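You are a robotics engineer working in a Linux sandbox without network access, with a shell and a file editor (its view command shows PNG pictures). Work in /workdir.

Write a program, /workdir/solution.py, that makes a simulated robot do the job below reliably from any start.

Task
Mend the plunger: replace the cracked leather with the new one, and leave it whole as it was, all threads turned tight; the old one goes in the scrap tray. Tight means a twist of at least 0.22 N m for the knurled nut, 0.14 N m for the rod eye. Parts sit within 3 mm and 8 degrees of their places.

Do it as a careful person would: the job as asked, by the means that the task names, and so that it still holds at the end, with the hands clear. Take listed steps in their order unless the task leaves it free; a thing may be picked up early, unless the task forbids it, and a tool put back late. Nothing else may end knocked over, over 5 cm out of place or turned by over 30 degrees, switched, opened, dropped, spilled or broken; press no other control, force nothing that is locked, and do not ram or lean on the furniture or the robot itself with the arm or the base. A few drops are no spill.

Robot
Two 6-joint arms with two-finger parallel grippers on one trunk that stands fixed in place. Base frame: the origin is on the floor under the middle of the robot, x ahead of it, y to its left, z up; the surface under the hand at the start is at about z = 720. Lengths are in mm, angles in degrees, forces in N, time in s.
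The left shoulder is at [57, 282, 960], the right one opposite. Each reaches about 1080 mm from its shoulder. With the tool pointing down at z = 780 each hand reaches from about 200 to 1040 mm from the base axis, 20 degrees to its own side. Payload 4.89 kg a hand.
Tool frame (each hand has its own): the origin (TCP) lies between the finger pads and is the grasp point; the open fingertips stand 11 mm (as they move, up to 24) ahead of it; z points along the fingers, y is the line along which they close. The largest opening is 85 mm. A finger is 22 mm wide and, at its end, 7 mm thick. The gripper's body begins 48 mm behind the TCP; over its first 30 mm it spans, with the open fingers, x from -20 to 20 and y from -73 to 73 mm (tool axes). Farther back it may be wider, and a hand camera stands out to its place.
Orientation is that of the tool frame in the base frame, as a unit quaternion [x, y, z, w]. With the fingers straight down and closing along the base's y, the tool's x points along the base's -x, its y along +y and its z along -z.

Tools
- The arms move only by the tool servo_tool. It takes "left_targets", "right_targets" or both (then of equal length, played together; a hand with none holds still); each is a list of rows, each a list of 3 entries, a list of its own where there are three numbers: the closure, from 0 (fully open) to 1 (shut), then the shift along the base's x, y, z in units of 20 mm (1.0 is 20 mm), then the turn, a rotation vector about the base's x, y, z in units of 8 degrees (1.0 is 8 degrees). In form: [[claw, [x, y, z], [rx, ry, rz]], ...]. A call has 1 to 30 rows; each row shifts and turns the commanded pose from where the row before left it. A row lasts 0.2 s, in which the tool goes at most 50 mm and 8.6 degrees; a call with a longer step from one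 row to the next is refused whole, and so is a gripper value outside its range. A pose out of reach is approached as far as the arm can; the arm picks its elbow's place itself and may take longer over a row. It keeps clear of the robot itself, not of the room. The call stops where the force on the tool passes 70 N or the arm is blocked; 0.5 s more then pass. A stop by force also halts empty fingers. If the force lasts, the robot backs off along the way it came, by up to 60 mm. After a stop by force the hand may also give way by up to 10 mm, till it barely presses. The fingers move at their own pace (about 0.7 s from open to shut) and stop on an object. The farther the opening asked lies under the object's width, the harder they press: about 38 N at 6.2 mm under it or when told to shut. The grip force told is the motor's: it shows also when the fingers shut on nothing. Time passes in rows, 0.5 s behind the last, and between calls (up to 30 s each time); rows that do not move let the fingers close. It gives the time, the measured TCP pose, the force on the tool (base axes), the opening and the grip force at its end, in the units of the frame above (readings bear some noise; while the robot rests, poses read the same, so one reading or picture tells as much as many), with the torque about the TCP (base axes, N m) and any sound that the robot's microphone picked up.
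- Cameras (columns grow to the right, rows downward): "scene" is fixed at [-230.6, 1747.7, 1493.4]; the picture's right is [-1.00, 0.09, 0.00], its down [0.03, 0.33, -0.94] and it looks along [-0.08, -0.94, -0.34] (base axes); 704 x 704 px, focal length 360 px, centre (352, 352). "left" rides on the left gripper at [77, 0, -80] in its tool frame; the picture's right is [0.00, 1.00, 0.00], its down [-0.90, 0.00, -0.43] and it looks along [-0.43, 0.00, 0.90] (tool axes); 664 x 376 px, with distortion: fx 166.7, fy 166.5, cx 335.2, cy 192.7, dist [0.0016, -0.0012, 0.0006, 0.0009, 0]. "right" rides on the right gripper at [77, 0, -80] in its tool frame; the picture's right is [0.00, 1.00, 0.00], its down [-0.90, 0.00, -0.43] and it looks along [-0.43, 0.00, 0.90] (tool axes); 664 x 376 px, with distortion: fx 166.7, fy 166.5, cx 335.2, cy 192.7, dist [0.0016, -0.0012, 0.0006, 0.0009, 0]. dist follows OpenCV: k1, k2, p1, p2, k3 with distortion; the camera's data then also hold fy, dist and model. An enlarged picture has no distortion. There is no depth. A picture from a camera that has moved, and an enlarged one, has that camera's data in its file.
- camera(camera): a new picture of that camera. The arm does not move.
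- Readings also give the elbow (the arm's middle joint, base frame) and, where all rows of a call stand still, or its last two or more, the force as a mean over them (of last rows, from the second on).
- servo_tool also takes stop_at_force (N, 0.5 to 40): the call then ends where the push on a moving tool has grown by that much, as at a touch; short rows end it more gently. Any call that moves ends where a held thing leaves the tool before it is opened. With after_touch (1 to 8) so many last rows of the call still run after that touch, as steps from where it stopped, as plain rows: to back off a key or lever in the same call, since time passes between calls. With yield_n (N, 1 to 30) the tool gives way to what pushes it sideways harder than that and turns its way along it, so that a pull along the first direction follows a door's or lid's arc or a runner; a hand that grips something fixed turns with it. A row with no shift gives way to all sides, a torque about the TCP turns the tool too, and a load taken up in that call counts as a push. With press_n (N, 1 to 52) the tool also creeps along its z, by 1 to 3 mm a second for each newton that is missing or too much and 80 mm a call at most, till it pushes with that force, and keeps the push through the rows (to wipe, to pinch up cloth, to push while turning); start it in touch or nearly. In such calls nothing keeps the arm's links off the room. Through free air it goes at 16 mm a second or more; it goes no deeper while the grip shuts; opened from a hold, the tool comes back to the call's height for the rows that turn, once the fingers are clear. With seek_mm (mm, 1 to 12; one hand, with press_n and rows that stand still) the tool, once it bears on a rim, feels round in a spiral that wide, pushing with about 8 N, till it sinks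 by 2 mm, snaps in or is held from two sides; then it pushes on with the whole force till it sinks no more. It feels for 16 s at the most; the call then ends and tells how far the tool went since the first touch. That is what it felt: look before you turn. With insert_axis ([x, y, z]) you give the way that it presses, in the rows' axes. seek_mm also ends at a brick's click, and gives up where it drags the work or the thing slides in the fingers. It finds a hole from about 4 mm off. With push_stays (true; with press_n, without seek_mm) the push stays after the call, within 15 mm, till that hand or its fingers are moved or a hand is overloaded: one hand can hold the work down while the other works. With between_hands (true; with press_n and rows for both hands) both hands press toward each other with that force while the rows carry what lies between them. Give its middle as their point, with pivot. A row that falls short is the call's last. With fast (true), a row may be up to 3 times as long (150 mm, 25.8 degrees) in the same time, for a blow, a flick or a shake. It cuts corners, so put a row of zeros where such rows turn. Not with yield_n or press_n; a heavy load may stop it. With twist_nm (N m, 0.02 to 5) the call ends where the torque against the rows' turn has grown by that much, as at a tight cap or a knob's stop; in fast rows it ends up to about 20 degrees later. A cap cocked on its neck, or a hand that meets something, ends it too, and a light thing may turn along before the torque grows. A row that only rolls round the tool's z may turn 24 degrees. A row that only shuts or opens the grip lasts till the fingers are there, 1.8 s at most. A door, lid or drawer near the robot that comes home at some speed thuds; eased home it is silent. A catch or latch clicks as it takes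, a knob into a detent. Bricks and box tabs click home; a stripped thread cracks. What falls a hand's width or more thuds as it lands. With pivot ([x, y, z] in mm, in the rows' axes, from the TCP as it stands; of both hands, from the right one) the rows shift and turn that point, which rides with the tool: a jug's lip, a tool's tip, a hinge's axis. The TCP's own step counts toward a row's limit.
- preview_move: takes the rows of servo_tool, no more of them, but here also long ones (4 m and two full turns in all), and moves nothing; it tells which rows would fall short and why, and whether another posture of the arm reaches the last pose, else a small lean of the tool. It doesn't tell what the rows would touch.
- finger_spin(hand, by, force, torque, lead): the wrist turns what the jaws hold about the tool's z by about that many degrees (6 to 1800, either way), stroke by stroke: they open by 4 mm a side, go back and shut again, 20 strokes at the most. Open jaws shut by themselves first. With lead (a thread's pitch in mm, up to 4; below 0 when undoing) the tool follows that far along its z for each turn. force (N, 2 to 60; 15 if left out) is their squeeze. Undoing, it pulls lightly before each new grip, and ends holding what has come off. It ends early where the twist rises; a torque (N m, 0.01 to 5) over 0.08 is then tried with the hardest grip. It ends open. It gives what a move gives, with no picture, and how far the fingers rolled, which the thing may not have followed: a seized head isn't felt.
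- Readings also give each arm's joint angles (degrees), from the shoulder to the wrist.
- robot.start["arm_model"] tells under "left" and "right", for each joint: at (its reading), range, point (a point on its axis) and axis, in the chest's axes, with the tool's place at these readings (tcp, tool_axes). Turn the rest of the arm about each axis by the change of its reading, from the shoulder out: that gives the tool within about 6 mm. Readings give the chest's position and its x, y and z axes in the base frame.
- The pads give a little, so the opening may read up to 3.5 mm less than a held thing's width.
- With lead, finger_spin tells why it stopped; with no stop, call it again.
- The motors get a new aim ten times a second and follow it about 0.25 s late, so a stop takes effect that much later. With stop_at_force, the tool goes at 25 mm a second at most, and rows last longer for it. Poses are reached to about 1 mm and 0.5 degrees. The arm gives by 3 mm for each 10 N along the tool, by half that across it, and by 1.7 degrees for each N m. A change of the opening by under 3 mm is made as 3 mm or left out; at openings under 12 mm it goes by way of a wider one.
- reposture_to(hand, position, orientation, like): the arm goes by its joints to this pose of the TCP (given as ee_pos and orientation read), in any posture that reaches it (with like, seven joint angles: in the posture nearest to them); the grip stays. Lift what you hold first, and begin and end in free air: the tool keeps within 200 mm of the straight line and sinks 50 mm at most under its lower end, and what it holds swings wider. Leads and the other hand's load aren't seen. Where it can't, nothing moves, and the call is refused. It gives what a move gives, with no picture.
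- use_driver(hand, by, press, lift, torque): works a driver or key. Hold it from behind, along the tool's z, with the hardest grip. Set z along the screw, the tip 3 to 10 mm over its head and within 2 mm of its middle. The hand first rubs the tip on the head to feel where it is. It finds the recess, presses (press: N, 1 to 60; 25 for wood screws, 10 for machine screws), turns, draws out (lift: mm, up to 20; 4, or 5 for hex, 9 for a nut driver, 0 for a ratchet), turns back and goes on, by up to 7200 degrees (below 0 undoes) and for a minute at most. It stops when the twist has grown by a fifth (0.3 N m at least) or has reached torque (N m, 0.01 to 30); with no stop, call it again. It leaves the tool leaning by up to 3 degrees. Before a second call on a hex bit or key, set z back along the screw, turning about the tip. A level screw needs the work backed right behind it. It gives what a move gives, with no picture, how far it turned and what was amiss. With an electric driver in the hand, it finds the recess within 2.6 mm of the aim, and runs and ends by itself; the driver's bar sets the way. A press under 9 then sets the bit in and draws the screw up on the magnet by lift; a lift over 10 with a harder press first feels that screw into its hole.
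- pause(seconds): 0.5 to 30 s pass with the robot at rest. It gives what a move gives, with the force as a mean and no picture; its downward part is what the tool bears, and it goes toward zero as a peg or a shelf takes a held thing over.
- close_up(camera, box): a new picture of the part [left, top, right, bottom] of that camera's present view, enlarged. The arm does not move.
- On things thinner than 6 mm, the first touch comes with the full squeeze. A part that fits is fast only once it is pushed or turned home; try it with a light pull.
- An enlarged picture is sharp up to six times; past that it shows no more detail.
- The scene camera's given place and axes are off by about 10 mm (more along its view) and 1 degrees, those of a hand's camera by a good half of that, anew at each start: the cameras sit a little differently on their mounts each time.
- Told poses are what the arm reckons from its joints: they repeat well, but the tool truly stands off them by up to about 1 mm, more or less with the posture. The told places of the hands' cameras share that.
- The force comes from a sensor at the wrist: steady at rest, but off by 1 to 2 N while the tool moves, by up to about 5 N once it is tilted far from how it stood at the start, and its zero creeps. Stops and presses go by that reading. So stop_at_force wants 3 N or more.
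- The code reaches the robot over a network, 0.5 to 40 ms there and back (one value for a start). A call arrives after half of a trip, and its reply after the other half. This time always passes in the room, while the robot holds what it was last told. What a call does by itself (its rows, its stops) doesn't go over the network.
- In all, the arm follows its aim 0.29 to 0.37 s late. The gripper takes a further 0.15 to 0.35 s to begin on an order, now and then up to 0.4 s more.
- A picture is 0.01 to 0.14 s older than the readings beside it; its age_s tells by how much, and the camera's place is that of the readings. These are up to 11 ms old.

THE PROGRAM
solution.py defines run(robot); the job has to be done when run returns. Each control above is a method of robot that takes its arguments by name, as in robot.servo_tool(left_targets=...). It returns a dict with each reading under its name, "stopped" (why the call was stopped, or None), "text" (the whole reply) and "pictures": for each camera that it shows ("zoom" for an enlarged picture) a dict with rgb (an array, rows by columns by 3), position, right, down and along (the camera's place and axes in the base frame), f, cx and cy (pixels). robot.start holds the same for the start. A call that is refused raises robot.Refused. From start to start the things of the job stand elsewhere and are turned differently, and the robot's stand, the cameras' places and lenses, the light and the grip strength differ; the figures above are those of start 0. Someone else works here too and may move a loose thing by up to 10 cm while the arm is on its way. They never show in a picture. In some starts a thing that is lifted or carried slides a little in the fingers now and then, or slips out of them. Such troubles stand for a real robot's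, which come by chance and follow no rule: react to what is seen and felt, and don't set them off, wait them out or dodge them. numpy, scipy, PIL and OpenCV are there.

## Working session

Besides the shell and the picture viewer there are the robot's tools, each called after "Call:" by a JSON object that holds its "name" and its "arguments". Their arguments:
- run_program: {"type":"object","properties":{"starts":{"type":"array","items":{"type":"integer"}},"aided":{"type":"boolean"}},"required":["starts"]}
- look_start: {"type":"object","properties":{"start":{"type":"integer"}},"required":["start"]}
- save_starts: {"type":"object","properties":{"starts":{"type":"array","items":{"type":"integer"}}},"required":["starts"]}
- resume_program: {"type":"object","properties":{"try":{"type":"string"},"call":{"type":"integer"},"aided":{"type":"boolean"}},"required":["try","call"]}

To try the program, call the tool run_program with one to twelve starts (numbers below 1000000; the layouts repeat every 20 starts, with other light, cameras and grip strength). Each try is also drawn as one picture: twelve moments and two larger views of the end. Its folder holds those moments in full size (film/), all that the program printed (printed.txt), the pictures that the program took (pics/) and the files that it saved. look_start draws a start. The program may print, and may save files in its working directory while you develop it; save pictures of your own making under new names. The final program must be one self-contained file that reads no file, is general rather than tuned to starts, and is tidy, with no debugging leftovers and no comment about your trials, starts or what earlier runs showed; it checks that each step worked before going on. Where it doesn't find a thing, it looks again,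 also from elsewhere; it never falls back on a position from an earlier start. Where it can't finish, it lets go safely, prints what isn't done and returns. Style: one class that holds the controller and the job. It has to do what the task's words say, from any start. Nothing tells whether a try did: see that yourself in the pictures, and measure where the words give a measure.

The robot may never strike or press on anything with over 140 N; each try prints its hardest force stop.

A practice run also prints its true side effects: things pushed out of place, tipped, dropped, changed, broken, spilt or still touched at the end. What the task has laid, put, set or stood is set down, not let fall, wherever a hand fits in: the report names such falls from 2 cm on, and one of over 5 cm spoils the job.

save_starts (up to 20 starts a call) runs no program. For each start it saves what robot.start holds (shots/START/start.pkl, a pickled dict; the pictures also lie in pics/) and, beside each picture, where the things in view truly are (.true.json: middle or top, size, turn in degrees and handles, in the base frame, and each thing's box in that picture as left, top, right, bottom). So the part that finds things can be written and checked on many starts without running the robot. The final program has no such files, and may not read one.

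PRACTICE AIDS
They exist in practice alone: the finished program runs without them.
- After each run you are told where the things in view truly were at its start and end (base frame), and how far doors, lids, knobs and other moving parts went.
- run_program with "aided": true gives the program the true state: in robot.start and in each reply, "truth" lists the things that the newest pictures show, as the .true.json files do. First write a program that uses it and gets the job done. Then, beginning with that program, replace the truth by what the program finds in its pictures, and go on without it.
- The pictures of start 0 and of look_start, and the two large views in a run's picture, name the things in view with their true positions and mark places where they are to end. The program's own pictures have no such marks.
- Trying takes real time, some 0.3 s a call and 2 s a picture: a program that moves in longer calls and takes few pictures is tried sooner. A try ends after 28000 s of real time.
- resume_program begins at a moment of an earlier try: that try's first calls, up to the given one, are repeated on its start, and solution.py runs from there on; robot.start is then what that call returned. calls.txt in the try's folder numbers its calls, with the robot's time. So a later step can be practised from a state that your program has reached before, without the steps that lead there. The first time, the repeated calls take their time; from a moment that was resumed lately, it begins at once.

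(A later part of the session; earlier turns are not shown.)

```bash
cd /workdir; cat dev/p1_geometry.py
```

```text
"""Mend the pump plunger: take it apart, change its leather and screw it together again.

Things are found by their colour and placed by fitting their outlines to enlarged pictures.
A hand's pose is [x, y, z, bearing, tilt]: the fingers always close along a level line, and a
tilt above zero puts the camera on top. Lengths are in mm, angles in degrees.
A step that goes wrong raises InterruptedError and is begun again with a fresh look;
RuntimeError ends the job.
"""
from itertools import chain, islice, product
from types import SimpleNamespace

import cv2
import numpy as np
from scipy.ndimage import maximum_filter
from scipy.spatial import cKDTree, distance_matrix
from scipy.spatial.transform import Rotation

AHEAD, LEFT, UP = np.eye(3)


def turn(axis, degrees):
    """Rotation matrix about a unit axis."""
    return Rotation.from_rotvec(np.multiply(axis, degrees), degrees=True).as_matrix()


def unit(v):
    return v / (np.linalg.norm(v, axis=-1, keepdims=True) + 1e-9)


def apart(a, b):
    """Distance as seen from above."""
    return np.linalg.norm(a[..., :2] - b[..., :2], axis=-1)


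def heading(v):
    return np.degrees(np.arctan2(v[1], v[0]))


def slant(axes):
    """How far the z of these axes leans from the vertical."""
    return np.degrees(np.arccos(np.clip(axes[2, 2], -1, 1)))


def leans(axes):
    """Whether a part with these axes neither stands nor lies, and so must lean on something."""
    return abs(off_multiple(slant(axes), 90)) > 15


def squared(axes):
    """These axes stood straight up, or on their head, if they nearly are."""
    if abs(off_multiple(slant(axes), 180)) > 12:
        return axes
    return turn(UP, heading(axes[:, 0])) @ turn(AHEAD, 180 * (axes[2, 2] < 0))


def off_multiple(value, period):
    """By how much a value lies over the nearest multiple of period."""
    return (value + period / 2) % period - period / 2


def grid(*ranges):
    return np.stack(np.meshgrid(*ranges, indexing="ij"), -1).astype(float)


# ---------------------------------------------------------------- shapes

def lathe(outline, axes=np.eye(3), origin=(0, 0, 0)):
    """A turned piece, from its outline of (radius, height), listed anticlockwise from the foot."""
    outline = np.array(outline, float)
    low = outline[:, 1].min() - 1
    cells = np.round((outline - [0, low]) * 4).astype(np.int32)
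    section = cv2.fillPoly(np.zeros(cells.max(0)[::-1] + 5, np.uint8), [cells], 1)
    section = cv2.erode(section, np.ones((3, 3), np.uint8)) > 0

    def ring(r, z, density):
        a = np.linspace(0, 2 * np.pi, int(density * (10 + r)), endpoint=False) + z
        return np.c_[r * np.cos(a), r * np.sin(a), np.full_like(a, z)]

    rims = np.vstack([ring(r, z, 1.6) for r, z in outline if r > 1])
    skin = np.vstack([ring(*point, 1.0) for p, q in zip(outline, outline[1:])
                      for point in np.linspace(p, q, int(np.linalg.norm(q - p) / 4) + 1, endpoint=False)])
    flanks = np.array([[*point, (q[0] - p[0]) / (q[1] - p[1])]
                       for p, q in zip(outline, outline[1:]) if q[1] - p[1] > 3
                       for point in np.linspace(p, q, int((q[1] - p[1]) / 2) + 2)[1:-1]])

    def edges(eye):
        eye = (eye - origin) @ axes
        r, z, slope = flanks.T
        reach = (r + slope * (eye[2] - z)) / max(np.hypot(*eye[:2]), 1e-6)
        r, z, slope, reach = (np.tile(v[np.abs(reach) < 1], 2) for v in (r, z, slope, reach))
        a = np.arctan2(eye[1], eye[0]) + np.arccos(reach) * np.repeat([1, -1], len(r) // 2)
        sides = np.c_[r * np.cos(a), r * np.sin(a), z]
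        along = np.c_[slope * np.cos(a), slope * np.sin(a), np.ones_like(a)]
        return np.vstack([rims, sides]) @ axes.T + origin, unit(np.vstack([np.cross(UP, rims), along])) @ axes.T

    def contains(p):
        p = (p - origin) @ axes
        column = np.minimum(np.hypot(p[..., 0], p[..., 1]) * 4 + 0.5, section.shape[1] - 1)
        row = np.clip((p[..., 2] - low) * 4 + 0.5, 0, section.shape[0] - 1)
        return section[row.astype(int), column.astype(int)]

    return SimpleNamespace(edges=edges, contains=contains, skin=skin @ axes.T + origin)


def tube(outer, inner, low, high, **frame):
    """A ring with bevelled outer edges."""
    return lathe([(inner, low), (outer - 1, low), (outer, low + 1),
                  (outer, high - 1), (outer - 1, high), (inner, high)], **frame)


def block(length, width, outline):
    """An oblong piece on z = 0, from its outline of (inset, height), listed from the foot inward."""
    half = np.array([length / 2, width / 2])
    outline = np.array(outline, float)
    points, tangents = [], []
    for inset, z in outline:
        for k, side in ((0, -1), (0, 1), (1, -1), (1, 1)):
            run = np.arange(10 - half[k], half[k] - 9, 4.0)
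            line = np.full((len(run), 3), z)
            line[:, k], line[:, 1 - k] = run, side * (half[1 - k] - inset)
            points.append(line)
            tangents.append(np.tile(np.eye(3)[k], (len(run), 1)))
    points, tangents = np.vstack(points), np.vstack(tangents)
    face = grid(*(np.linspace(-h, h, 22) for h in half - outline[-1, 0]), outline[-1:, 1]).reshape(-1, 3)

    def contains(p):
        inset = (half - np.abs(p[..., :2])).min(-1)
        top = np.minimum(*(np.interp(inset + step, *outline.T) for step in (-0.3, 0.3)))
        return (inset > 0.3) & (p[..., 2] < top - 0.3)

    return SimpleNamespace(edges=lambda eye: (points, tangents), contains=contains, skin=np.vstack([points, face]))


def kind(pieces, colour, spread, seat=0.0, grip=2.0, squeeze=85, period=0, pitch=0.0, twist=0.0, sided=False,
         fallen=()):
    """What is known of a thing, with its foot at the origin.

    colour, spread: its tone less that of the bench. seat: its foot's height on the stand.
    grip: the fingertips' height over its foot. squeeze: how far under its width the fingers are sent.
    period: the turn after which it looks the same (0 if round). pitch, twist: of its thread.
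    sided: whether its top and foot must not be changed over. fallen: other ways to lie, each with its period.
    """
    skin = np.vstack([piece.skin for piece in pieces])
    height = skin[:, 2].max()
    return SimpleNamespace(
        pieces=pieces, skin=skin, colour=np.array(colour), spread=np.array(spread), height=height,
        size=np.linalg.norm(skin - UP * height / 2, axis=1).max(), seat=seat, grip=grip, squeeze=squeeze,
        period=period, pitch=pitch, twist=twist, sided=sided, fallen=fallen)


EYE, WEIGHT, DISC, NUT, FOLLOWER = "rod eye", "valve weight", "valve disc", "knurled nut", "follower ring"
OLD, NEW, STAND, TRAY = "cracked leather", "new leather", "plunger stand", "scrap tray"
CUP = [lathe([(7.5, 0), (26, 0), (28.4, 4), (29, 20), (26, 20), (25, 6), (23.5, 4), (7.5, 4)])]
ROD_OUTLINE = [(0, 49), (21.5, 49), (21.5, 55), (6, 55), (6, 102), (5, 103), (5, 151.5), (2.8, 154), (0, 154)]
RING_FALLEN = [(turn(LEFT, 25), 360), (turn(LEFT, 55), 360), (turn(LEFT, 90), 180)]
CUP_FALLEN = [(turn(LEFT, lean), 360) for lean in (25, 55, 90, 125, 155)] + [(turn(LEFT, 180), 0)]
EYE_FALLEN = [(turn(axis, lean), 360) for axis, flat in ((LEFT, 102), (AHEAD, 83)) for lean in (55, flat, 128)]
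KINDS = {
    EYE: kind([tube(13, 5.5, 0, 20), tube(17, 7.5, -6, 6, axes=turn(LEFT, 90), origin=34 * UP)],
              (-0.65, -0.27, -0.2), (0.55, 0.13, 0.15),
              seat=142, grip=23, period=180, pitch=1.5, twist=0.14, sided=True, fallen=EYE_FALLEN),
    WEIGHT: kind([tube(16, 6.6, 0, 18)], (-1.7, -0.06, -0.29), (0.5, 0.18, 0.18), seat=115, fallen=RING_FALLEN),
    DISC: kind([tube(22, 6.6, 0, 12)], (-0.65, 0.52, -0.21), (0.6, 0.2, 0.18),
               seat=103, squeeze=3.5, fallen=RING_FALLEN),
    NUT: kind([tube(17.5, 7.7, 0, 14)], (-0.25, -0.1, -0.24), (0.6, 0.11, 0.14),
              seat=89, pitch=2.0, twist=0.22, fallen=RING_FALLEN),
    FOLLOWER: kind([tube(23, 7.5, 0, 30)], (-0.3, 0.03, 0.35), (0.55, 0.12, 0.17),
                   seat=59, grip=17.5, fallen=RING_FALLEN),
    OLD: kind(CUP, (-1.5, -0.08, -0.25), (0.55, 0.18, 0.18), seat=55, squeeze=9, fallen=CUP_FALLEN),
    NEW: kind(CUP, (-0.45, 0.17, 0.23), (0.4, 0.09, 0.14), seat=55, squeeze=9, sided=True, fallen=CUP_FALLEN),
    STAND: kind([block(110, 130, [(0, 0), (0.01, 21), (3, 24)]), lathe([(0, 24), (17, 24), (15, 46), (0, 46)]),
                 lathe(ROD_OUTLINE)], (-0.45, -0.31, -0.24), (0.5, 0.13, 0.15), period=180),
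    TRAY: kind([block(140, 120, [(0, 0), (0.01, 25), (3, 25), (3.01, 4)])], (0.25, -0.22, -0.33), (0.5, 0.12, 0.15),
               period=180),
}


def body(name, place, axes=np.eye(3)):
    """A thing at a place. Once it is lost, the place only tells where to begin looking."""
    return SimpleNamespace(name=name, kind=KINDS[name], place=np.array(place, float), axes=np.array(axes), lost=False)


def surface(thing):
    return thing.kind.skin @ thing.axes.T + thing.place


def middle(thing):
    return thing.place + thing.axes[:, 2] * thing.kind.height / 2


def lowest(thing):
    return surface(thing)[:, 2].min()


def laid(name, axes, spot):
    """A body that rests with its middle over a spot."""
    thing = body(name, spot, axes)
    thing.place += spot - [*middle(thing)[:2], lowest(thing)]
    return thing


def move_rigidly(group, shift, rotation):
    """Shift some bodies as one, and turn them about the foot of the first."""
    pivot = group[0].place
    for thing in group:
        thing.place, thing.axes = pivot + shift + rotation @ (thing.place - pivot), rotation @ thing.axes


# ---------------------------------------------------------------- arms

def frames(poses):
    """The tool's axes at these poses."""
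    return Rotation.from_euler("ZY", poses[..., 3:5], degrees=True).as_matrix() * [-1, 1, -1]


def fingertip(opening):
    """How far the fingertips stand ahead of the TCP."""
    return np.sqrt(57 ** 2 - max(opening / 2 - 5, 0) ** 2) - 33


def hand_boxes(narrow, wide):
    """Boxes round one half of a hand that opens from narrow to wide: two corners, and the room wanted."""
    tip = fingertip(narrow)
    return [((-11, narrow / 2, tip - 38), (11, wide / 2 + 8, tip), 7),
            ((-14, narrow / 2, -48), (14, wide / 2 + 30, tip - 32), 12),
            ((-20, 0, -78), (20, 73, -48), 12),
            ((-40, 0, -150), (40, 42, -78), 18),
            ((40, 0, -115), (95, 25, -70), 18)]


def box_gaps(points, low, high):
    """For each set of points, the least distance to a box; below zero inside it."""
    out = np.maximum(np.float32(low) - points, points - np.float32(high))
    return (np.linalg.norm(np.maximum(out, 0), axis=-1) + np.minimum(out.max(-1), 0)).min(-1)


def box_corners(low, high):
    return grid(*zip(low, high)).reshape(-1, 3)


def make_arm(side, start):
    """An arm's chain of joints in the base frame, and its camera's place on the tool."""
    model, picture = start["arm_model"][side], start["pictures"][side]
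    chest, chest_axes = np.array(start["chest position"]), np.array(start["chest axes"])
    used = [k for k, (low, high) in enumerate(model["range"]) if high > low]
    tool = Rotation.from_quat(start[side + "_orientation"]).as_matrix()
    camera = make_view(picture, np.zeros(6))
    return SimpleNamespace(
        side=side, at=np.array(model["at"])[used], range=np.array(model["range"])[used],
        points=np.array(model["point"])[used] @ chest_axes + chest, axes=np.array(model["axis"])[used] @ chest_axes,
        tcp=np.array(model["tcp"]) @ chest_axes + chest, tool=tool, claw=0.0, mount=camera.mount, rod=None,
        lens=camera.lens, shape=camera.shape, camera_axes=tool.T @ camera.told_axes,
        camera_place=(camera.told_eye - start[side + "_ee_pos"]) @ tool, wood=None, troubles=[])


def bearing_of(arm, joints):
    """The bearing, with its whole turns, that the first and last joint give a hand that points down."""
    return heading(arm.tool[:, 1]) - 90 + (np.array(joints)[[0, -1]] - arm.at[[0, -1]]) @ arm.axes[[0, -1], 2]


def postures(arm, poses):
    """For each pose: degrees left to the nearest joint's end, and points from the elbow to the hand."""
    count, goal_axes = len(poses), frames(poses)
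    change = np.zeros((count, 6))
    swing = heading((poses[:, :3] - arm.points[0]).T) - heading(arm.tcp - arm.points[0])
    change[:, 0] = swing * arm.axes[0, 2]
    change[:, 5] = (poses[:, 3] - bearing_of(arm, arm.at) - swing) * arm.axes[5, 2]
    for _ in range(12):
        rotation, shift, axes, points = np.tile(np.eye(3), (count, 1, 1)), np.zeros((count, 3)), [], []
        for k in range(6):
            axes.append(rotation @ arm.axes[k])
            points.append(rotation @ arm.points[k] + shift)
            joint = turn(axes[k], change[:, k:k + 1])
            rotation, shift = joint @ rotation, np.einsum("nij,nj->ni", joint, shift - points[k]) + points[k]
        tcp, axes, points = rotation @ arm.tcp + shift, np.stack(axes, 1), np.stack(points, 1)
        twist = Rotation.from_matrix(goal_axes @ (rotation @ arm.tool).transpose(0, 2, 1)).as_rotvec()
        miss = np.c_[poses[:, :3] - tcp, 200 * twist]
        slopes = np.concatenate([np.cross(axes, tcp[:, None] - points), 200 * axes], axis=2)
        step = np.linalg.solve(slopes @ slopes.transpose(0, 2, 1) + 30 * np.eye(6), slopes @ miss[..., None])
        change += np.clip(np.degrees(step[..., 0]), -20, 20)
    spare = np.minimum(arm.at + change - arm.range[:, 0], arm.range[:, 1] - arm.at - change)
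    spare[:, 2] -= 12
    spare = np.where(np.linalg.norm(miss, axis=1) < 1, spare.min(1), -1)
    wrist = tcp + goal_axes[:, :, 2] * ((arm.points[4] - arm.tcp) @ arm.tool[:, 2])
    bends = [points[:, 2], points[:, 3], points[:, 4], wrist, points[:, 5]]
    links = [np.linspace(p, q, n, axis=1)[:, 1:] for p, q, n in zip(bends, bends[1:], (9, 4, 3, 3))]
    return spare, np.concatenate(links, axis=1)
```

```bash
cd /workdir; cat dev/p2_vision.py
```

```text
# ---------------------------------------------------------------- pictures

SLIDING = np.diag([8.0, 8, 0, 0, 0, 0.2])
UPRIGHT = np.diag([20.0, 20, 10, 0, 0, 0.1])
ON_ROD = np.diag([0.4, 0.4, 6, 0.003, 0.003, 0.2])
LOOSE = np.diag([8.0, 8, 4, 0.15, 0.15, 0.2])
MOUNT_PLAY = (6, 6, 6, 0.012, 0.012, 0.012)


def make_view(picture, mount):
    """A picture without distortion; mount is the camera's shift and turn from where it is told to be."""
    lens = np.diag([picture["f"], picture.get("fy", picture["f"]), 1.0])
    lens[:2, 2] = picture["cx"], picture["cy"]
    rgb = picture["rgb"].astype(np.float32)
    if picture.get("dist") is not None:
        distortion = np.array(picture["dist"], float)
        maps = cv2.initUndistortRectifyMap(lens, distortion, None, lens, rgb.shape[1::-1], cv2.CV_32F)
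        rgb = cv2.remap(rgb, *maps, cv2.INTER_LINEAR, borderMode=cv2.BORDER_REPLICATE)
    log = cv2.GaussianBlur(np.log(rgb + 12), (0, 0), 0.8)
    axes = np.column_stack([picture["right"], picture["down"], picture["along"]])
    return SimpleNamespace(
        log=log, tone=np.dstack([log.mean(2), log[..., 0] - log[..., 1], log[..., 1] - log[..., 2]]),
        hidden=np.zeros(rgb.shape[:2], np.uint8), shape=rgb.shape[:2], lens=lens, mount=mount,
        told_axes=Rotation.from_matrix(axes).as_matrix(), told_eye=np.array(picture["position"], float))


def camera_pose(view):
    return (view.told_eye + view.told_axes @ view.mount[:3],
            view.told_axes @ Rotation.from_rotvec(view.mount[3:]).as_matrix())


def project(view, points):
    eye, axes = camera_pose(view)
    seen = (points - eye) @ axes @ view.lens.T
    return np.clip(np.where(seen[..., 2:] > 1, seen[..., :2] / np.maximum(seen[..., 2:], 1), -1e4), -1e4, 1e4)


def pixels_per_mm(view, place):
    eye, axes = camera_pose(view)
    return view.lens[0, 0] / max((place - eye) @ axes[:, 2], 20)


def sample(image, pixels):
    """The image's values at a table of pixels."""
    pixels = pixels.astype(np.float32)
    return cv2.remap(image, pixels[..., 0], pixels[..., 1], cv2.INTER_LINEAR, borderMode=cv2.BORDER_REPLICATE)


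def hide(view, points):
    """Mark what lies behind the hull of these points."""
    cv2.fillConvexPoly(view.hidden, cv2.convexHull(project(view, points).astype(np.int32)), 1)


def shown(view, pixels):
    """Which pixels lie in the picture and not behind the hand."""
    inner = np.clip(pixels, 3, np.array(view.shape[::-1]) - 5)
    return np.all(inner == pixels, axis=-1) & (view.hidden[inner[..., 1].astype(int), inner[..., 0].astype(int)] == 0)


def seen_from_above(view, points):
    eye = camera_pose(view)[0]
    return eye[2] - points[..., 2] > 0.6 * apart(points, eye) + 40


def in_sight(view, points, things):
    free = shown(view, project(view, points))
    rays = unit(camera_pose(view)[0] - points)
    for thing in things:
        way = middle(thing) - points
        near = free & (np.linalg.norm(np.cross(way, rays), axis=1) < thing.kind.size)
        steps = points[near, None] + rays[near, None] * np.geomspace(0.8, 130, 36)[:, None]
        steps = (steps - thing.place) @ thing.axes
        free[near] = ~np.any([piece.contains(steps) for piece in thing.kind.pieces], axis=(0, 2))
    return free


def visible_edges(view, group, others):
    """Points on the rims and outlines of some bodies that the view shows, and the edges' directions."""
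    eye, points, tangents = camera_pose(view)[0], [], []
    for thing in group:
        for piece in thing.kind.pieces:
            rim, along = piece.edges((eye - thing.place) @ thing.axes)
            points.append(rim @ thing.axes.T + thing.place)
            tangents.append(along @ thing.axes.T)
    points, tangents = np.vstack(points), np.vstack(tangents)
    free = in_sight(view, points, [*group, *others])
    return points[free], tangents[free]


def best_shift(view, scale, pixels, normals, reach):
    """The shift in pixels, of up to reach mm, at which an outline lies best on the picture's edges."""
    shrink = min(1.0, 1.0 / scale)
    small = cv2.resize(view.log, None, fx=shrink, fy=shrink, interpolation=cv2.INTER_AREA)
    small = cv2.GaussianBlur(small, (0, 0), 0.7)
    gx, gy = (cv2.Sobel(small, cv2.CV_32F, *way, scale=1 / 8) for way in ((1, 0), (0, 1)))
    strength = (gx * gx + gy * gy).sum(2) + 0.07 ** 2
    field = np.dstack([(gx * gx - gy * gy).sum(2), 2 * (gx * gy).sum(2)]) / strength[..., None]
    span = np.arange(-np.ceil(reach * scale * shrink), np.ceil(reach * scale * shrink) + 1)
    shifts = grid(span, span).reshape(-1, 2)
    met = sample(field, (pixels + 0.5) * shrink - 0.5 + shifts[:, None])
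    doubled = np.c_[normals[:, 0] ** 2 - normals[:, 1] ** 2, 2 * normals[:, 0] * normals[:, 1]]
    return shifts[np.argmax((met * doubled).sum((1, 2)))] / shrink


def nearest_edges(view, pixels, normals, reach):
    """For each point, how far along its normal the likeliest edge lies, and how clear it is."""
    steps = np.linspace(-1.5 * reach - 2, 1.5 * reach + 2, 41)
    pitch = steps[1] - steps[0]
    line = pixels[:, None] + normals[:, None] * steps[:, None]
    aside = normals[:, None, ::-1] * [1.5, -1.5]
    profile = sum(sample(view.log, line + k * aside) for k in (-1, 0, 1)) / 3
    rise = np.linalg.norm(profile[:, 2:] - profile[:, :-2], axis=2) / (2 * pitch)
    left, mid, right = rise[:, :-2], rise[:, 1:-1], rise[:, 2:]
    offset = steps[2:-2] + pitch * 0.5 * (left - right) / np.minimum(left - 2 * mid + right, -1e-9)
    clear = np.where((mid > left) & (mid >= right), mid ** 2 / (mid ** 2 + 0.04 ** 2), 0)
    best = np.argmax(np.sqrt(clear * mid) * np.exp(-0.5 * (steps[2:-2] / reach) ** 2), axis=1)
    rows = np.arange(len(best))
    clear = clear[rows, best]
    return np.where(clear > 0, offset[rows, best], 0), clear


def fit(views, group, freedom, reach, others=(), mount_play=np.zeros(6)):
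    """Move some bodies as one till their edges lie on those of the pictures; give the share that do.

    The share is never more than that in the last picture.
    freedom: columns of (shift, turn) that they may make, each as long as is likely.
    mount_play: the same for the camera on its mount, which is then corrected in place.
    """
    basis = np.zeros((12, freedom.shape[1] + 6))
    basis[:6, :-6], basis[6:, -6:] = freedom, np.diag(mount_play)
    moved, lead = np.zeros(basis.shape[1]), group[0]
    for step, radius in enumerate((2.0, 2.0, 1.5, 1.0, 0.7, 0.5, 0.4, 0.4)):
        if step in (0, 1, 4):
            outlines = [visible_edges(view, group, others) for view in views]
            inward = np.linalg.inv(lead.axes).T
            outlines = [((points - lead.place) @ inward, along @ inward) for points, along in outlines]
        rows, misses, weights, hits = [], [], [], []
        for view, (points, along) in zip(views, outlines):
            if len(points) < 30:
                continue
            points, scale = points @ lead.axes.T + lead.place, pixels_per_mm(view, middle(lead))
            pixels = project(view, points)
            normals = unit(project(view, points + 0.1 * along @ lead.axes.T) - pixels)[:, ::-1] * [1, -1]
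            shift = best_shift(view, scale, pixels, normals, reach) if step == 0 else np.zeros(2)
            offset, clear = nearest_edges(view, pixels + shift, normals, max(radius * scale, 1.2))
            eye, axes = camera_pose(view)
            seen = (points - eye) @ axes
            slope = np.c_[normals, -(normals * seen[:, :2]).sum(1) / seen[:, 2]] * view.lens[0, 0] / seen[:, 2:]
            pull = slope @ axes.T
            rows.append(np.c_[pull, np.cross(points - lead.place, pull), -slope, np.cross(slope, seen)] / scale)
            misses.append((offset + normals @ shift) / scale)
            weights.append(clear)
            hits.append(clear * np.exp(-0.5 * (offset / max(0.4 * scale, 1.0)) ** 2))
        if not rows:
            return 0.0
        rows, misses, clear = np.vstack(rows) @ basis, np.concatenate(misses), np.concatenate(weights)
        weights = clear
        for _ in range(5):
            change = np.linalg.solve(rows.T @ (rows * weights[:, None]) + np.eye(len(moved)),
                                     rows.T @ (misses * weights) - moved)
            weights = clear / (1 + ((misses - rows @ change) / (0.5 * radius)) ** 2)
        moved += change
        change = basis @ change
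        move_rigidly(group, change[:3], Rotation.from_rotvec(change[3:6]).as_matrix())
        views[0].mount += change[6:]
    return float(min(np.concatenate(hits).mean(), hits[-1].mean()))


def likeness(tones, name):
    """How well these tones, less the bench's, suit a thing: from 0 to 1."""
    return np.exp(-0.5 * (((tones - KINDS[name].colour) / KINDS[name].spread) ** 2).sum(-1))


def colour_match(view, thing, others, wood):
    """How well the picture's colour suits a thing, be it in shade or glare; 0 if others would hide most of it."""
    facing = surface(thing)[in_sight(view, surface(thing), [thing])]
    points = facing[in_sight(view, facing, others)]
    if len(points) < max(20, 0.45 * len(facing)):
        return 0.0
    pixels = project(view, points)
    pixels += 0.1 * (pixels.mean(0) - pixels)
    tone = np.median(sample(view.tone, pixels[None])[0], axis=0) - wood
    tone[0] = (tone[0] + thing.kind.colour[0]) / 2
    return float(likeness(tone, thing.name))


def wood_tone(view, bench):
    """The tone of the bench top in a picture from above."""
    pixels = project(view, bench)
    tones = sample(view.tone, pixels)[shown(view, pixels) & (np.abs(bench[..., 1]) < 400)]
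    warm = (np.abs(tones[:, 1] - 0.33) < 0.2) & (np.abs(tones[:, 2] - 0.5) < 0.24)
    return np.median(tones[warm] if warm.sum() > 50 else view.tone.reshape(-1, 3), axis=0)


def bare_wood(view, wood):
    """1 well inside the patches of wood in a picture, else 0. Paper in the shade has its hue, but is darker."""
    tone = cv2.blur(view.tone, (5, 5)) - wood
    like = np.all(np.abs(tone - [0, 0, 0.02]) < [0.8, 0.14, 0.19], axis=2) & (tone @ [1, 3, 1.5] > -0.42)
    return cv2.erode(like.astype(np.uint8), np.ones((9, 9), np.uint8))


def coloured_spots(view, name, wood, plane, odds, others):
    """Yield the likeliest places of a thing in a level grid of points, by a patch of its colour and size.

    odds: how likely each point is beforehand. others: known things, whose colour counts for little.
    """
    pitch, pixels = plane[1, 0, 0] - plane[0, 0, 0], project(view, plane)
    tones = sample(view.tone, pixels) - wood
    unlike_wood = 1 - np.exp(-0.5 * ((tones / [1.0, 0.06, 0.09]) ** 2).sum(-1))
    like = likeness(tones, name) * unlike_wood * shown(view, pixels)
    known = SimpleNamespace(**{**vars(view), "hidden": view.hidden.copy()})
    for thing in others:
        for piece in thing.kind.pieces:
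            hide(known, 1.08 * piece.skin @ thing.axes.T + thing.place)
    like *= np.where(shown(known, pixels), 1, 0.2)
    radius = min(KINDS[name].size, 60) / pitch
    score = (cv2.GaussianBlur(like, (0, 0), 0.6 * radius) - cv2.GaussianBlur(like, (0, 0), 1.8 * radius)) * odds
    while score.max() > 0.005:
        spot = plane.reshape(-1, 3)[score.argmax()]
        score[apart(plane, spot) < 2 * radius * pitch] = 0
        yield spot
```

```bash
cd /workdir; sed -n 1,420p dev/p3_job.py
```

```text
# ---------------------------------------------------------------- the job

BENCH_HEIGHT, BOARD_HEIGHT = 720.0, 10.0
PLAIN_RINGS = (FOLLOWER, NUT, DISC, WEIGHT)
ABOVE_LEATHER = (*PLAIN_RINGS, EYE)
THREAD_TURNS = 6
BENCH, ROD = "bench", "rod"
REST = {"left": np.array([430.0, 330, 1150, 0, 0]), "right": np.array([430.0, -330, 1150, 0, 0])}
SPACE_RANGES = np.arange(272, 1092, 4), np.arange(-728, 732, 4), BENCH_HEIGHT + np.arange(-8, 292, 4)
TILTS = (0, 17, -17, 35, -35, 48, -44, 58, 68)
JAW_PLAY = 14
BLOCKED = 50.0
FAIR_FIT, SOUND_FIT, GOOD_FIT = 0.45, 0.55, 0.62


class PlungerJob:
    """The controller of both arms, which work in turn, and the steps of the job."""

    def __init__(self, robot):
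        self.robot, self.state = robot, robot.start
        self.arms = [make_arm(side, robot.start) for side in ("right", "left")]
        self.bench = BENCH_HEIGHT
        self.things, self.tight = {}, set()
        self.hold = self.board = self.ring_heading = None
        self.zero = np.zeros(6)
        self.taken = np.zeros((0, 3))
        self.space = grid(*(steps[2::5] for steps in SPACE_RANGES))
        self.empty = np.zeros(self.space.shape[:3], bool)
        for arm in self.arms:
            self.arm = arm
            self.note_empty(self.masked(make_view(robot.start["pictures"][arm.side], arm.mount)))

    # ------------------------------------------------------------ readings and moves

    def read(self, name):
        return np.array(self.state[f"{self.arm.side}_{name}"], float)

    def tool_axes(self):
        return Rotation.from_quat(self.read("orientation")).as_matrix()

    def pose(self):
        axes = self.tool_axes()
        rough = bearing_of(self.arm, self.read("joint angles"))
        bearing = rough + off_multiple(heading(axes[:, 1]) - 90 - rough, 360)
        return np.r_[self.read("ee_pos"), bearing, np.degrees(np.arctan2(axes[2, 0], -axes[2, 2]))]

    def load(self):
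        """Force and torque on the tool, less what was read before the last grip."""
        return np.r_[self.read("ft_force"), self.read("moment")] - self.zero

    def room(self, way):
        """How far the wrist can still roll: anticlockwise from above if way is 1, clockwise if -1."""
        roll = self.read("joint angles")[-1] * np.sign(self.arm.axes[5, 2])
        return np.abs(self.arm.range[5]).min() - 7 - way * roll

    def gripping(self, width):
        """Whether the fingers press on something of about this width."""
        return self.read("finger_force") > 2 and -7.5 < self.read("opening") - width < 5

    def send(self, steps, **options):
        """Play steps of (shift, turn) and tell whether they were stopped. A held part is kept track of."""
        rows = [[self.arm.claw, (step[:3] / 20).tolist(), (step[3:] / 8).tolist()] for step in np.array(steps, float)]
        for first in range(0, len(rows), 30):
            self.state = self.robot.servo_tool(**{self.arm.side + "_targets": rows[first:first + 30]}, **options)
            if self.hold:
                hold, thing, axes = self.hold, self.things[self.hold.name], self.tool_axes()
                thing.place, thing.axes = self.read("ee_pos") + axes @ hold.place, axes @ hold.axes
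                if not self.gripping(hold.width):
                    self.hold, thing.lost = None, True
                    raise InterruptedError(f"the {hold.name} slipped out of the fingers")
            if self.state["stopped"]:
                return True
        return False

    def glide(self, goal, exact=False, retreat=True):
        """Go straight to a pose through free air, and back again if the way is barred."""
        start = self.pose()
        change = goal - start
        count = int(max(np.linalg.norm(change[:3]) / (28 if self.hold else 45), np.linalg.norm(change[3:]) / 8)) + 1
        path = np.linspace(start, goal, count + 1)
        axes = np.concatenate([[self.tool_axes()], frames(path[1:])])
        turns = Rotation.from_matrix(axes[1:] @ axes[:-1].transpose(0, 2, 1)).as_rotvec(degrees=True)
        stopped = self.send(np.c_[np.diff(path[:, :3], axis=0), turns])
        miss = np.abs(self.pose() - goal).max()
        if stopped or miss > 6:
            self.arm.troubles.append(goal)
            if retreat:
                self.glide(start, retreat=False)
            raise InterruptedError(f"the {self.arm.side} hand did not get where it was sent")
        if exact and miss > 0.6:
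            self.glide(goal)

    def travel(self, goal):
        """Go to a pose straight, or else by the least detour, upward and into easy reach, that is clear."""
        start, ways = self.pose(), []
        narrow, wide = sorted([self.read("opening"), self.hold.width if self.hold else 85 * (1 - self.arm.claw)])
        hub = REST[self.arm.side][:2] * [1, 0.4]
        for up, inward in sorted(product(range(0, 391, 30), (0, 100, 200)), key=lambda way: way[0] + 2.5 * way[1]):
            corners = np.array([start, start, goal, goal])
            corners[1:3, 2] = np.maximum(corners[1:3, 2], min(start[2], goal[2]) + up)
            corners[1:3, :2] += inward * unit(hub - corners[1:3, :2])
            legs = zip(corners, corners[1:])
            path = np.vstack([np.linspace(p, q, int(np.abs(q - p).max() / 12) + 1) for p, q in legs])
            costs = self.crowding(self.arm, path, narrow, wide, carried=self.hold, margin=2)
            away = np.minimum(np.abs(path - start).max(1), np.abs(path - goal).max(1))
            ways.append((np.max(costs[away > 20], initial=0), up + 2.5 * inward, corners))
            if ways[-1][0] < 0.2:
                break
        crowded, _, corners = min(ways, key=lambda way: way[0] + 0.002 * way[1])
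        if crowded >= BLOCKED:
            self.arm.troubles.append(goal)
            raise InterruptedError(f"the {self.arm.side} hand has no free way")
        for corner in corners[1:]:
            if np.abs(corner - self.pose()).max() > 2:
                self.glide(corner)

    def sink(self, depth, beyond=0.0, tight_at=np.inf, force=3.5):
        """Go down by feel, slowly at the end and where it is tight; tell whether something was touched."""
        marks, end = [0.0], max(depth, 0) + beyond
        while marks[-1] < end:
            marks.append(marks[-1] + (1.5 if depth - marks[-1] < 9 else 2 if abs(tight_at - marks[-1]) < 9 else 5))
        steps = np.diff(np.minimum(marks, end))
        return self.send([[0, 0, -step, 0, 0, 0] for step in steps], stop_at_force=force)

    def rise(self, height):
        """Go up by feel."""
        count = int(height / 5) + 1
        if height > 1 and self.send([[0, 0, height / count, 0, 0, 0]] * count, stop_at_force=12):
            raise InterruptedError("something holds the hand down")

    def roll(self, degrees, lead=0.0, pace=23.5, still=0, **options):
        """Turn about the vertical, rising by lead for each turn anticlockwise; tell whether it was stopped."""
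        count = int(abs(degrees) / pace) + 1
        step = np.array([0, 0, lead / 360, 0, 0, 1]) * degrees / count
        return self.send([step] * count + [np.zeros(6)] * still, **options)

    def open_to(self, opening):
        self.hold, self.arm.claw = None, float(np.clip(1 - opening / 85, 0, 1))
        self.send([np.zeros(6)])

    def grip(self, thing, width):
        """Shut the fingers on a thing that lies between them; on a soft one less hard, as it squashes."""
        self.zero += self.load()
        self.open_to(width - thing.kind.squeeze)
        if not self.gripping(width):
            self.open_to(width + JAW_PLAY)
            raise InterruptedError(f"the fingers missed the {thing.name}")
        self.hold = self.in_tool(thing, self.read("ee_pos"), self.tool_axes(), width)
        self.hold.place[1] -= middle(self.hold)[1]

    @staticmethod
    def in_tool(thing, tcp, axes, width):
        """A thing as a hand in this pose holds it."""
        hold = body(thing.name, (thing.place - tcp) @ axes, axes.T @ thing.axes)
        hold.width = width
        return hold

    def use(self, arm):
        """Make this the working arm, with the other at rest and the plunger measured by its camera."""
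        if arm is not self.arm:
            self.travel(REST[self.arm.side])
            self.arm = arm
            if arm.rod is not None:
                self.adopt(arm.rod)
        if arm.rod is None:
            self.calibrate()

    # ------------------------------------------------------------ room to move

    def obstacles(self, arm, skip):
        """Points on known things, round whatever else stands on the bench, and on the resting arm."""
        unknown = np.ones_like(self.empty)
        front_edge = int(np.median(self.empty[:, :, 0].argmax(0)))
        unknown[:front_edge + 3] = False
        for thing in self.things.values():
            unknown[apart(self.space[:, :, 0], thing.place) < thing.kind.size + 25] = False
        solid = unknown & maximum_filter(unknown & np.logical_and.accumulate(~self.empty, axis=2), (3, 3, 1))
        inner = np.all([np.roll(solid, step, axis) for step in (-1, 1) for axis in range(3)], axis=0)
        points = [self.space[solid & ~inner & (self.space[..., 2] > self.bench + 10)], self.taken]
        points += [surface(thing) for thing in self.others(skip)]
        if self.board is not None:
            top = self.board + grid(*[np.arange(-70, 71, 7)] * 2, [0]).reshape(-1, 3)
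            top = top[apart(top, self.board) < 72]
            points.append(top[apart(top, self.things[skip].place) > 42] if skip else top)
        other = self.arms[arm is self.arms[0]]
        rest = REST[other.side]
        spine = np.vstack([postures(other, rest[None])[1][0], rest[:3] + np.outer([30, 80], UP)])
        points.append((spine[:, None] + 65 * unit(grid(*[(-1, 0, 1)] * 3).reshape(-1, 3))).reshape(-1, 3))
        return np.vstack(points)

    def crowding(self, arm, poses, narrow, wide, skip=None, carried=None, margin=1):
        """For each pose: 0 with room all round, more near things or past trouble, BLOCKED or more if it is barred."""
        tree = cKDTree(self.obstacles(arm, carried.name if carried else skip))
        spare, links = postures(arm, poses)
        boxes, costs = hand_boxes(narrow, wide), np.full(len(poses), np.inf)
        wanted = margin * np.array([room for _, _, room in boxes] + [25, 12])
        off_trunk = (poses[:, 0] > 310) & np.all((apart(links, np.zeros(2)) > 270) | (links[..., 2] > 1100), axis=1)
        for k in np.flatnonzero((spare > 4) & off_trunk):
            tcp, axes = poses[k, :3], frames(poses[k])
            near = np.vstack([tree.data[tree.query_ball_point(tcp - 50 * axes[:, 2], 150)] - tcp, [[0, 0, 999]]]) @ axes
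            folded = np.c_[near[:, 0], np.abs(near[:, 1]), near[:, 2]]
            gaps = [min(box_gaps(folded, low, high), (box_corners(low, high) @ axes[2]).min() + tcp[2] - self.bench)
                    for low, high, _ in boxes]
            gaps += [tree.query(links[k], distance_upper_bound=100)[0].min() - 50, np.inf]
            if carried:
                skin = carried.kind.skin
                gaps[-1] = box_gaps((near - carried.place) @ carried.axes, skin.min(0), skin.max(0))
            costs[k] = (np.maximum(1 - np.array(gaps) / wanted, 0) ** 2).sum() + BLOCKED * (min(gaps) < 0.3)
        for pose in arm.troubles:
            costs += 1.5 * np.all(np.abs(poses - pose) < (40, 40, 80, 20, 8), axis=1)
        return costs + 0.3 * np.maximum(1 - spare / 20, 0) ** 2

    def free_spot(self, name):
        """A place on the bench near the stand, with room round it; the more, the taller its neighbours."""
        stand = self.things[STAND].place
        spots = stand + grid(np.arange(-280, 41, 20), np.arange(-280, 281, 20), [0]).reshape(-1, 3)
        points = self.obstacles(self.arm, name)
        points = points[points[:, 2] < self.bench + 250]
        tall = np.maximum(points[:, 2] - self.bench - 60, 0)
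        room = (distance_matrix(spots[:, :2], points[:, :2]) - 0.3 * tall).min(1)
        return spots[np.argmin(apart(spots, stand) + 0.4 * spots[:, 0] + 8 * np.maximum(85 - room, 0))]

    # ------------------------------------------------------------ seeing

    def masked(self, view):
        """Mark the fingers and what they hold in a view."""
        tcp, axes, opening = self.read("ee_pos"), self.tool_axes(), float(self.read("opening"))
        for (low, high, _), ahead in zip(hand_boxes(opening, opening), (2, 4, 18)):
            corners = box_corners(np.subtract(low, 2), np.add(high, (2, 2, ahead)))
            for side in (-1, 1):
                hide(view, corners * [1, side, 1] @ axes.T + tcp)
        if self.hold:
            hide(view, surface(self.things[self.hold.name]))
        return view

    def note_empty(self, view):
        """Take the bench's tone from a view. Where wood shows, the space before it is empty."""
        self.arm.wood = wood_tone(view, self.space[:, :, 0])
        pixels = project(view, self.space.reshape(-1, self.space.shape[2], 3))
        wood = (sample(bare_wood(view, self.arm.wood), pixels) > 0) & shown(view, pixels)
        self.empty |= wood.reshape(self.empty.shape) & seen_from_above(view, self.space)

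    def overview(self):
        side = self.arm.side
        view = self.masked(make_view(self.robot.camera(camera=side)["pictures"][side], self.arm.mount))
        self.note_empty(view)
        return view

    def camera(self):
        """The working hand's camera as it stands."""
        arm, axes = self.arm, self.tool_axes()
        return SimpleNamespace(told_eye=self.read("ee_pos") + axes @ arm.camera_place,
                               told_axes=axes @ arm.camera_axes, lens=arm.lens, mount=arm.mount)

    def close_up(self, group, margin):
        """An enlarged picture of some bodies, or None if they are not in view."""
        arm, camera = self.arm, self.camera()
        pixels = project(camera, np.vstack([surface(thing) for thing in group]))
        size, centre = np.array(arm.shape[::-1]), np.median(pixels, axis=0)
        if np.any(centre < 5) or np.any(centre > size - 5):
            return None
        margin *= pixels_per_mm(camera, middle(group[0]))
        box = np.clip([pixels.min(0) - margin, pixels.max(0) + margin], 0, size)
        reply = self.robot.close_up(camera=arm.side, box=[int(edge) for edge in box.ravel()])
        return make_view(reply["pictures"]["zoom"], arm.mount)

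    def look_at(self, target, elevation, distance, bearing):
        """Aim the camera at a point from about this bearing; tell whether it could be brought there."""
        poses = grid([0], [0], [0], bearing + np.arange(-180, 181, 20), [elevation - 65]).reshape(-1, 5)
        poses[:, :3] = target - frames(poses) @ (self.arm.camera_place + distance * self.arm.camera_axes[:, 2])
        costs = self.crowding(self.arm, poses, 85, 85) + 0.01 * np.abs(poses[:, 3] - bearing)
        if costs.min() >= BLOCKED:
            return False
        self.arm.claw = 0.0
        try:
            self.travel(poses[costs.argmin()])
        except InterruptedError:
            return False
        return True

    def around_rod(self, thing, within=6.0):
        stand = self.things.get(STAND)
        return (stand is not None and thing.kind.seat > 0 and apart(thing.place, stand.place) < within
                and thing.place[2] > stand.place[2] + 45)

    def lies_on(self, name, place):
        """Whether a place is over the stand's base or the tray."""
        thing = self.things.get(name)
        return thing is not None and np.all(np.abs((place - thing.place) @ thing.axes)[:2] < thing.kind.skin.max(0)[:2])

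    def resting(self, name, spot, ways):
        """A thing at a spot in each of these attitudes, on whatever may be under it there."""
        floors = [self.bench]
        if KINDS[name].seat:
            floors = [self.bench + 24 * self.lies_on(STAND, spot) + 4 * self.lies_on(TRAY, spot)]
        if name == NEW or self.board is not None and apart(spot, self.board) < 70:
            floors.append(self.bench + BOARD_HEIGHT)
        return [laid(name, axes, np.r_[spot[:2], floor])
                for axes in ways for floor in ([self.bench] if leans(axes) else floors)]

    def others(self, name):
        return [thing for thing in self.things.values() if thing.name != name and not thing.lost]

    def match(self, views, guess, reach):
        """Fit a guess to the views and tell how well it suits them."""
        others = self.others(guess.name)
        if self.around_rod(guess):
            share = fit(views, [guess], ON_ROD, reach, others)
            possible = self.around_rod(guess, 5.0) and guess.place[2] > self.bench + guess.kind.seat - 4
            return share * (possible and colour_match(views[-1], guess, others, self.arm.wood) > 0.08)
        share = fit(views, [guess], SLIDING, reach, others)
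        if guess.kind.seat and share > 0.25 and (share < GOOD_FIT or leans(guess.axes)):
            tipped = body(guess.name, guess.place, guess.axes)
            better = fit(views, [tipped], LOOSE, 4, others) - (0.03 if leans(tipped.axes) else 0.15)
            if better > share and lowest(tipped) > self.bench - 4:
                guess.place, guess.axes, share = tipped.place, tipped.axes, better
        return share * (colour_match(views[-1], guess, others, self.arm.wood) > 0.02)

    def best_guess(self, guesses, reach, earlier=()):
        """Photograph the place of some guesses and give the one that suits it, if any does."""
        view = self.close_up(guesses, reach + 4)
        if view is None:
            return None
        views = [*earlier, self.masked(view)]
        for guess in guesses:
            guess.view, guess.score = view, self.match(views, guess, reach) - 0.06 * (slant(guess.axes) > 12)
        best = max(guesses, key=lambda guess: guess.score)
        return best if best.score > FAIR_FIT else None

    def attitudes(self, name, spot):
        """The ways in which a thing may have come to rest at a spot."""
        part = KINDS[name]
        ways = [turn(UP, yaw) for yaw in range(0, part.period or 1, 10)]
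        ways += [turn(UP, yaw) @ fallen for fallen, period in part.fallen for yaw in range(0, period or 1, 24)]
        propped = any(apart(surface(thing), spot).min() < part.size + 15 for thing in self.others(name))
        return [axes for axes in ways if propped or not leans(axes)]

    def see_again(self, name):
        """Look for a thing at its last place, or anywhere along the rod, from where the hand is.

        Only a view from the side tells the parts on the rod apart.
        """
        known, part = self.things.get(name), KINDS[name]
        if known and self.around_rod(known, 70):
            sight = unit(self.camera().told_eye - self.things[STAND].place - 95 * UP)
            if sight[2] > 0.8:
                return None
            self.check_stand()
            heights = np.arange(part.seat, KINDS[STAND].height, THREAD_TURNS * part.pitch or 12)
            ways = [turn(UP, heading(known.axes[:, 0]) + yaw) for yaw in range(0, part.period or 1, 30)]
            stand = self.things[STAND].place
            found = self.best_guess([body(name, stand + UP * z, axes) for z in heights for axes in ways], 7)
            return found if found and found.score > SOUND_FIT else None
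        if known and lowest(known) < self.bench + 40:
            found = self.best_guess(self.resting(name, middle(known), [squared(known.axes)]), 10)
            if found and found.score > SOUND_FIT and apart(middle(found), middle(known)) < 6:
                return found
        return None

    def search(self, name, ruled_out=()):
        """Look for a thing by its colour on the bench in view, first near its last place; give the best match."""
        view, best = self.overview(), None
        plane = grid(*SPACE_RANGES[:2], [self.bench + min(KINDS[name].height / 2, 20)])[:, :, 0]
        bench = cv2.morphologyEx(np.uint8(self.empty[:, :, 0]), cv2.MORPH_CLOSE, np.ones((9, 9)))
        odds = np.kron(bench, np.ones((5, 5))) * seen_from_above(view, plane)
        if name in self.things:
            odds /= 1 + (apart(plane, self.things[name].place) / 200) ** 2
        for place in ruled_out:
            odds[apart(plane, place) < 30] = 0
        for spot in islice(coloured_spots(view, name, self.arm.wood, plane, odds, self.others(name)), 4):
            found = self.best_guess(self.resting(name, spot, self.attitudes(name, spot)), 20)
            if found and (best is None or found.score > best.score):
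                best = found
            if best and best.score > GOOD_FIT:
                break
        return best

    def confirm(self, found):
        """Look at a newly found part from near by, as one picture can deceive."""
        if not found.kind.seat:
            return found
        bearing = off_multiple(self.pose()[3] + 90 * (apart(self.pose(), found.place) < 150), 180)
        if not any(self.look_at(middle(found), 60, distance, bearing) for distance in (240, 330)):
            return None
        self.overview()
        spot = middle(found)
        guesses = self.resting(found.name, spot, [found.axes, *self.attitudes(found.name, spot)])
        return self.best_guess(guesses, 12, [found.view])

    def adopt(self, found):
        """Take a thing's place as known. What is on the rod goes with the stand; a ring's lower face is its foot."""
        if found.name == STAND and STAND in self.things:
            group = self.plunger()
            return move_rigidly(group, found.place - group[0].place, found.axes @ group[0].axes.T)
        if found.name in PLAIN_RINGS and slant(found.axes) > 90:
            move_rigidly([found], found.axes[:, 2] * found.kind.height, turn(found.axes[:, 0], 180))
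        if self.around_rod(found):
            seat = self.things[STAND].place + UP * found.kind.seat
            found.place = seat if found.place[2] < seat[2] + 4 else np.r_[seat[:2], found.place[2]]
            found.axes = turn(UP, heading(found.axes[:, 0]))
        on_board = found.name == NEW and abs(lowest(found) - self.bench - BOARD_HEIGHT) < 3
        if on_board and (self.board is None or apart(found.place, self.board) > 55):
            self.board = np.r_[found.place[:2], self.bench + BOARD_HEIGHT]
        self.things[found.name] = found

    def plunger(self):
        """The stand and the parts that rest on it."""
        loose = self.others(self.hold and self.hold.name)
        return [self.things[STAND], *filter(self.around_rod, loose)]

    def viewpoints(self, name):
        """Bring the camera to one view after another: of a thing's last place, then of the whole bench."""
        known, views = self.things.get(name), []
        if known and self.around_rod(known, 70):
            target = self.things[STAND].place + 95 * UP
            views += [(target, 42, 250, bearing) for bearing in (0, 100, -100)]
        if known:
            target = np.r_[known.place[:2], self.bench]
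            views += [(target, 60, 260, 0), (target, 70, 440, 0), (target, 60, 300, 120), (target, 60, 300, -120)]
```

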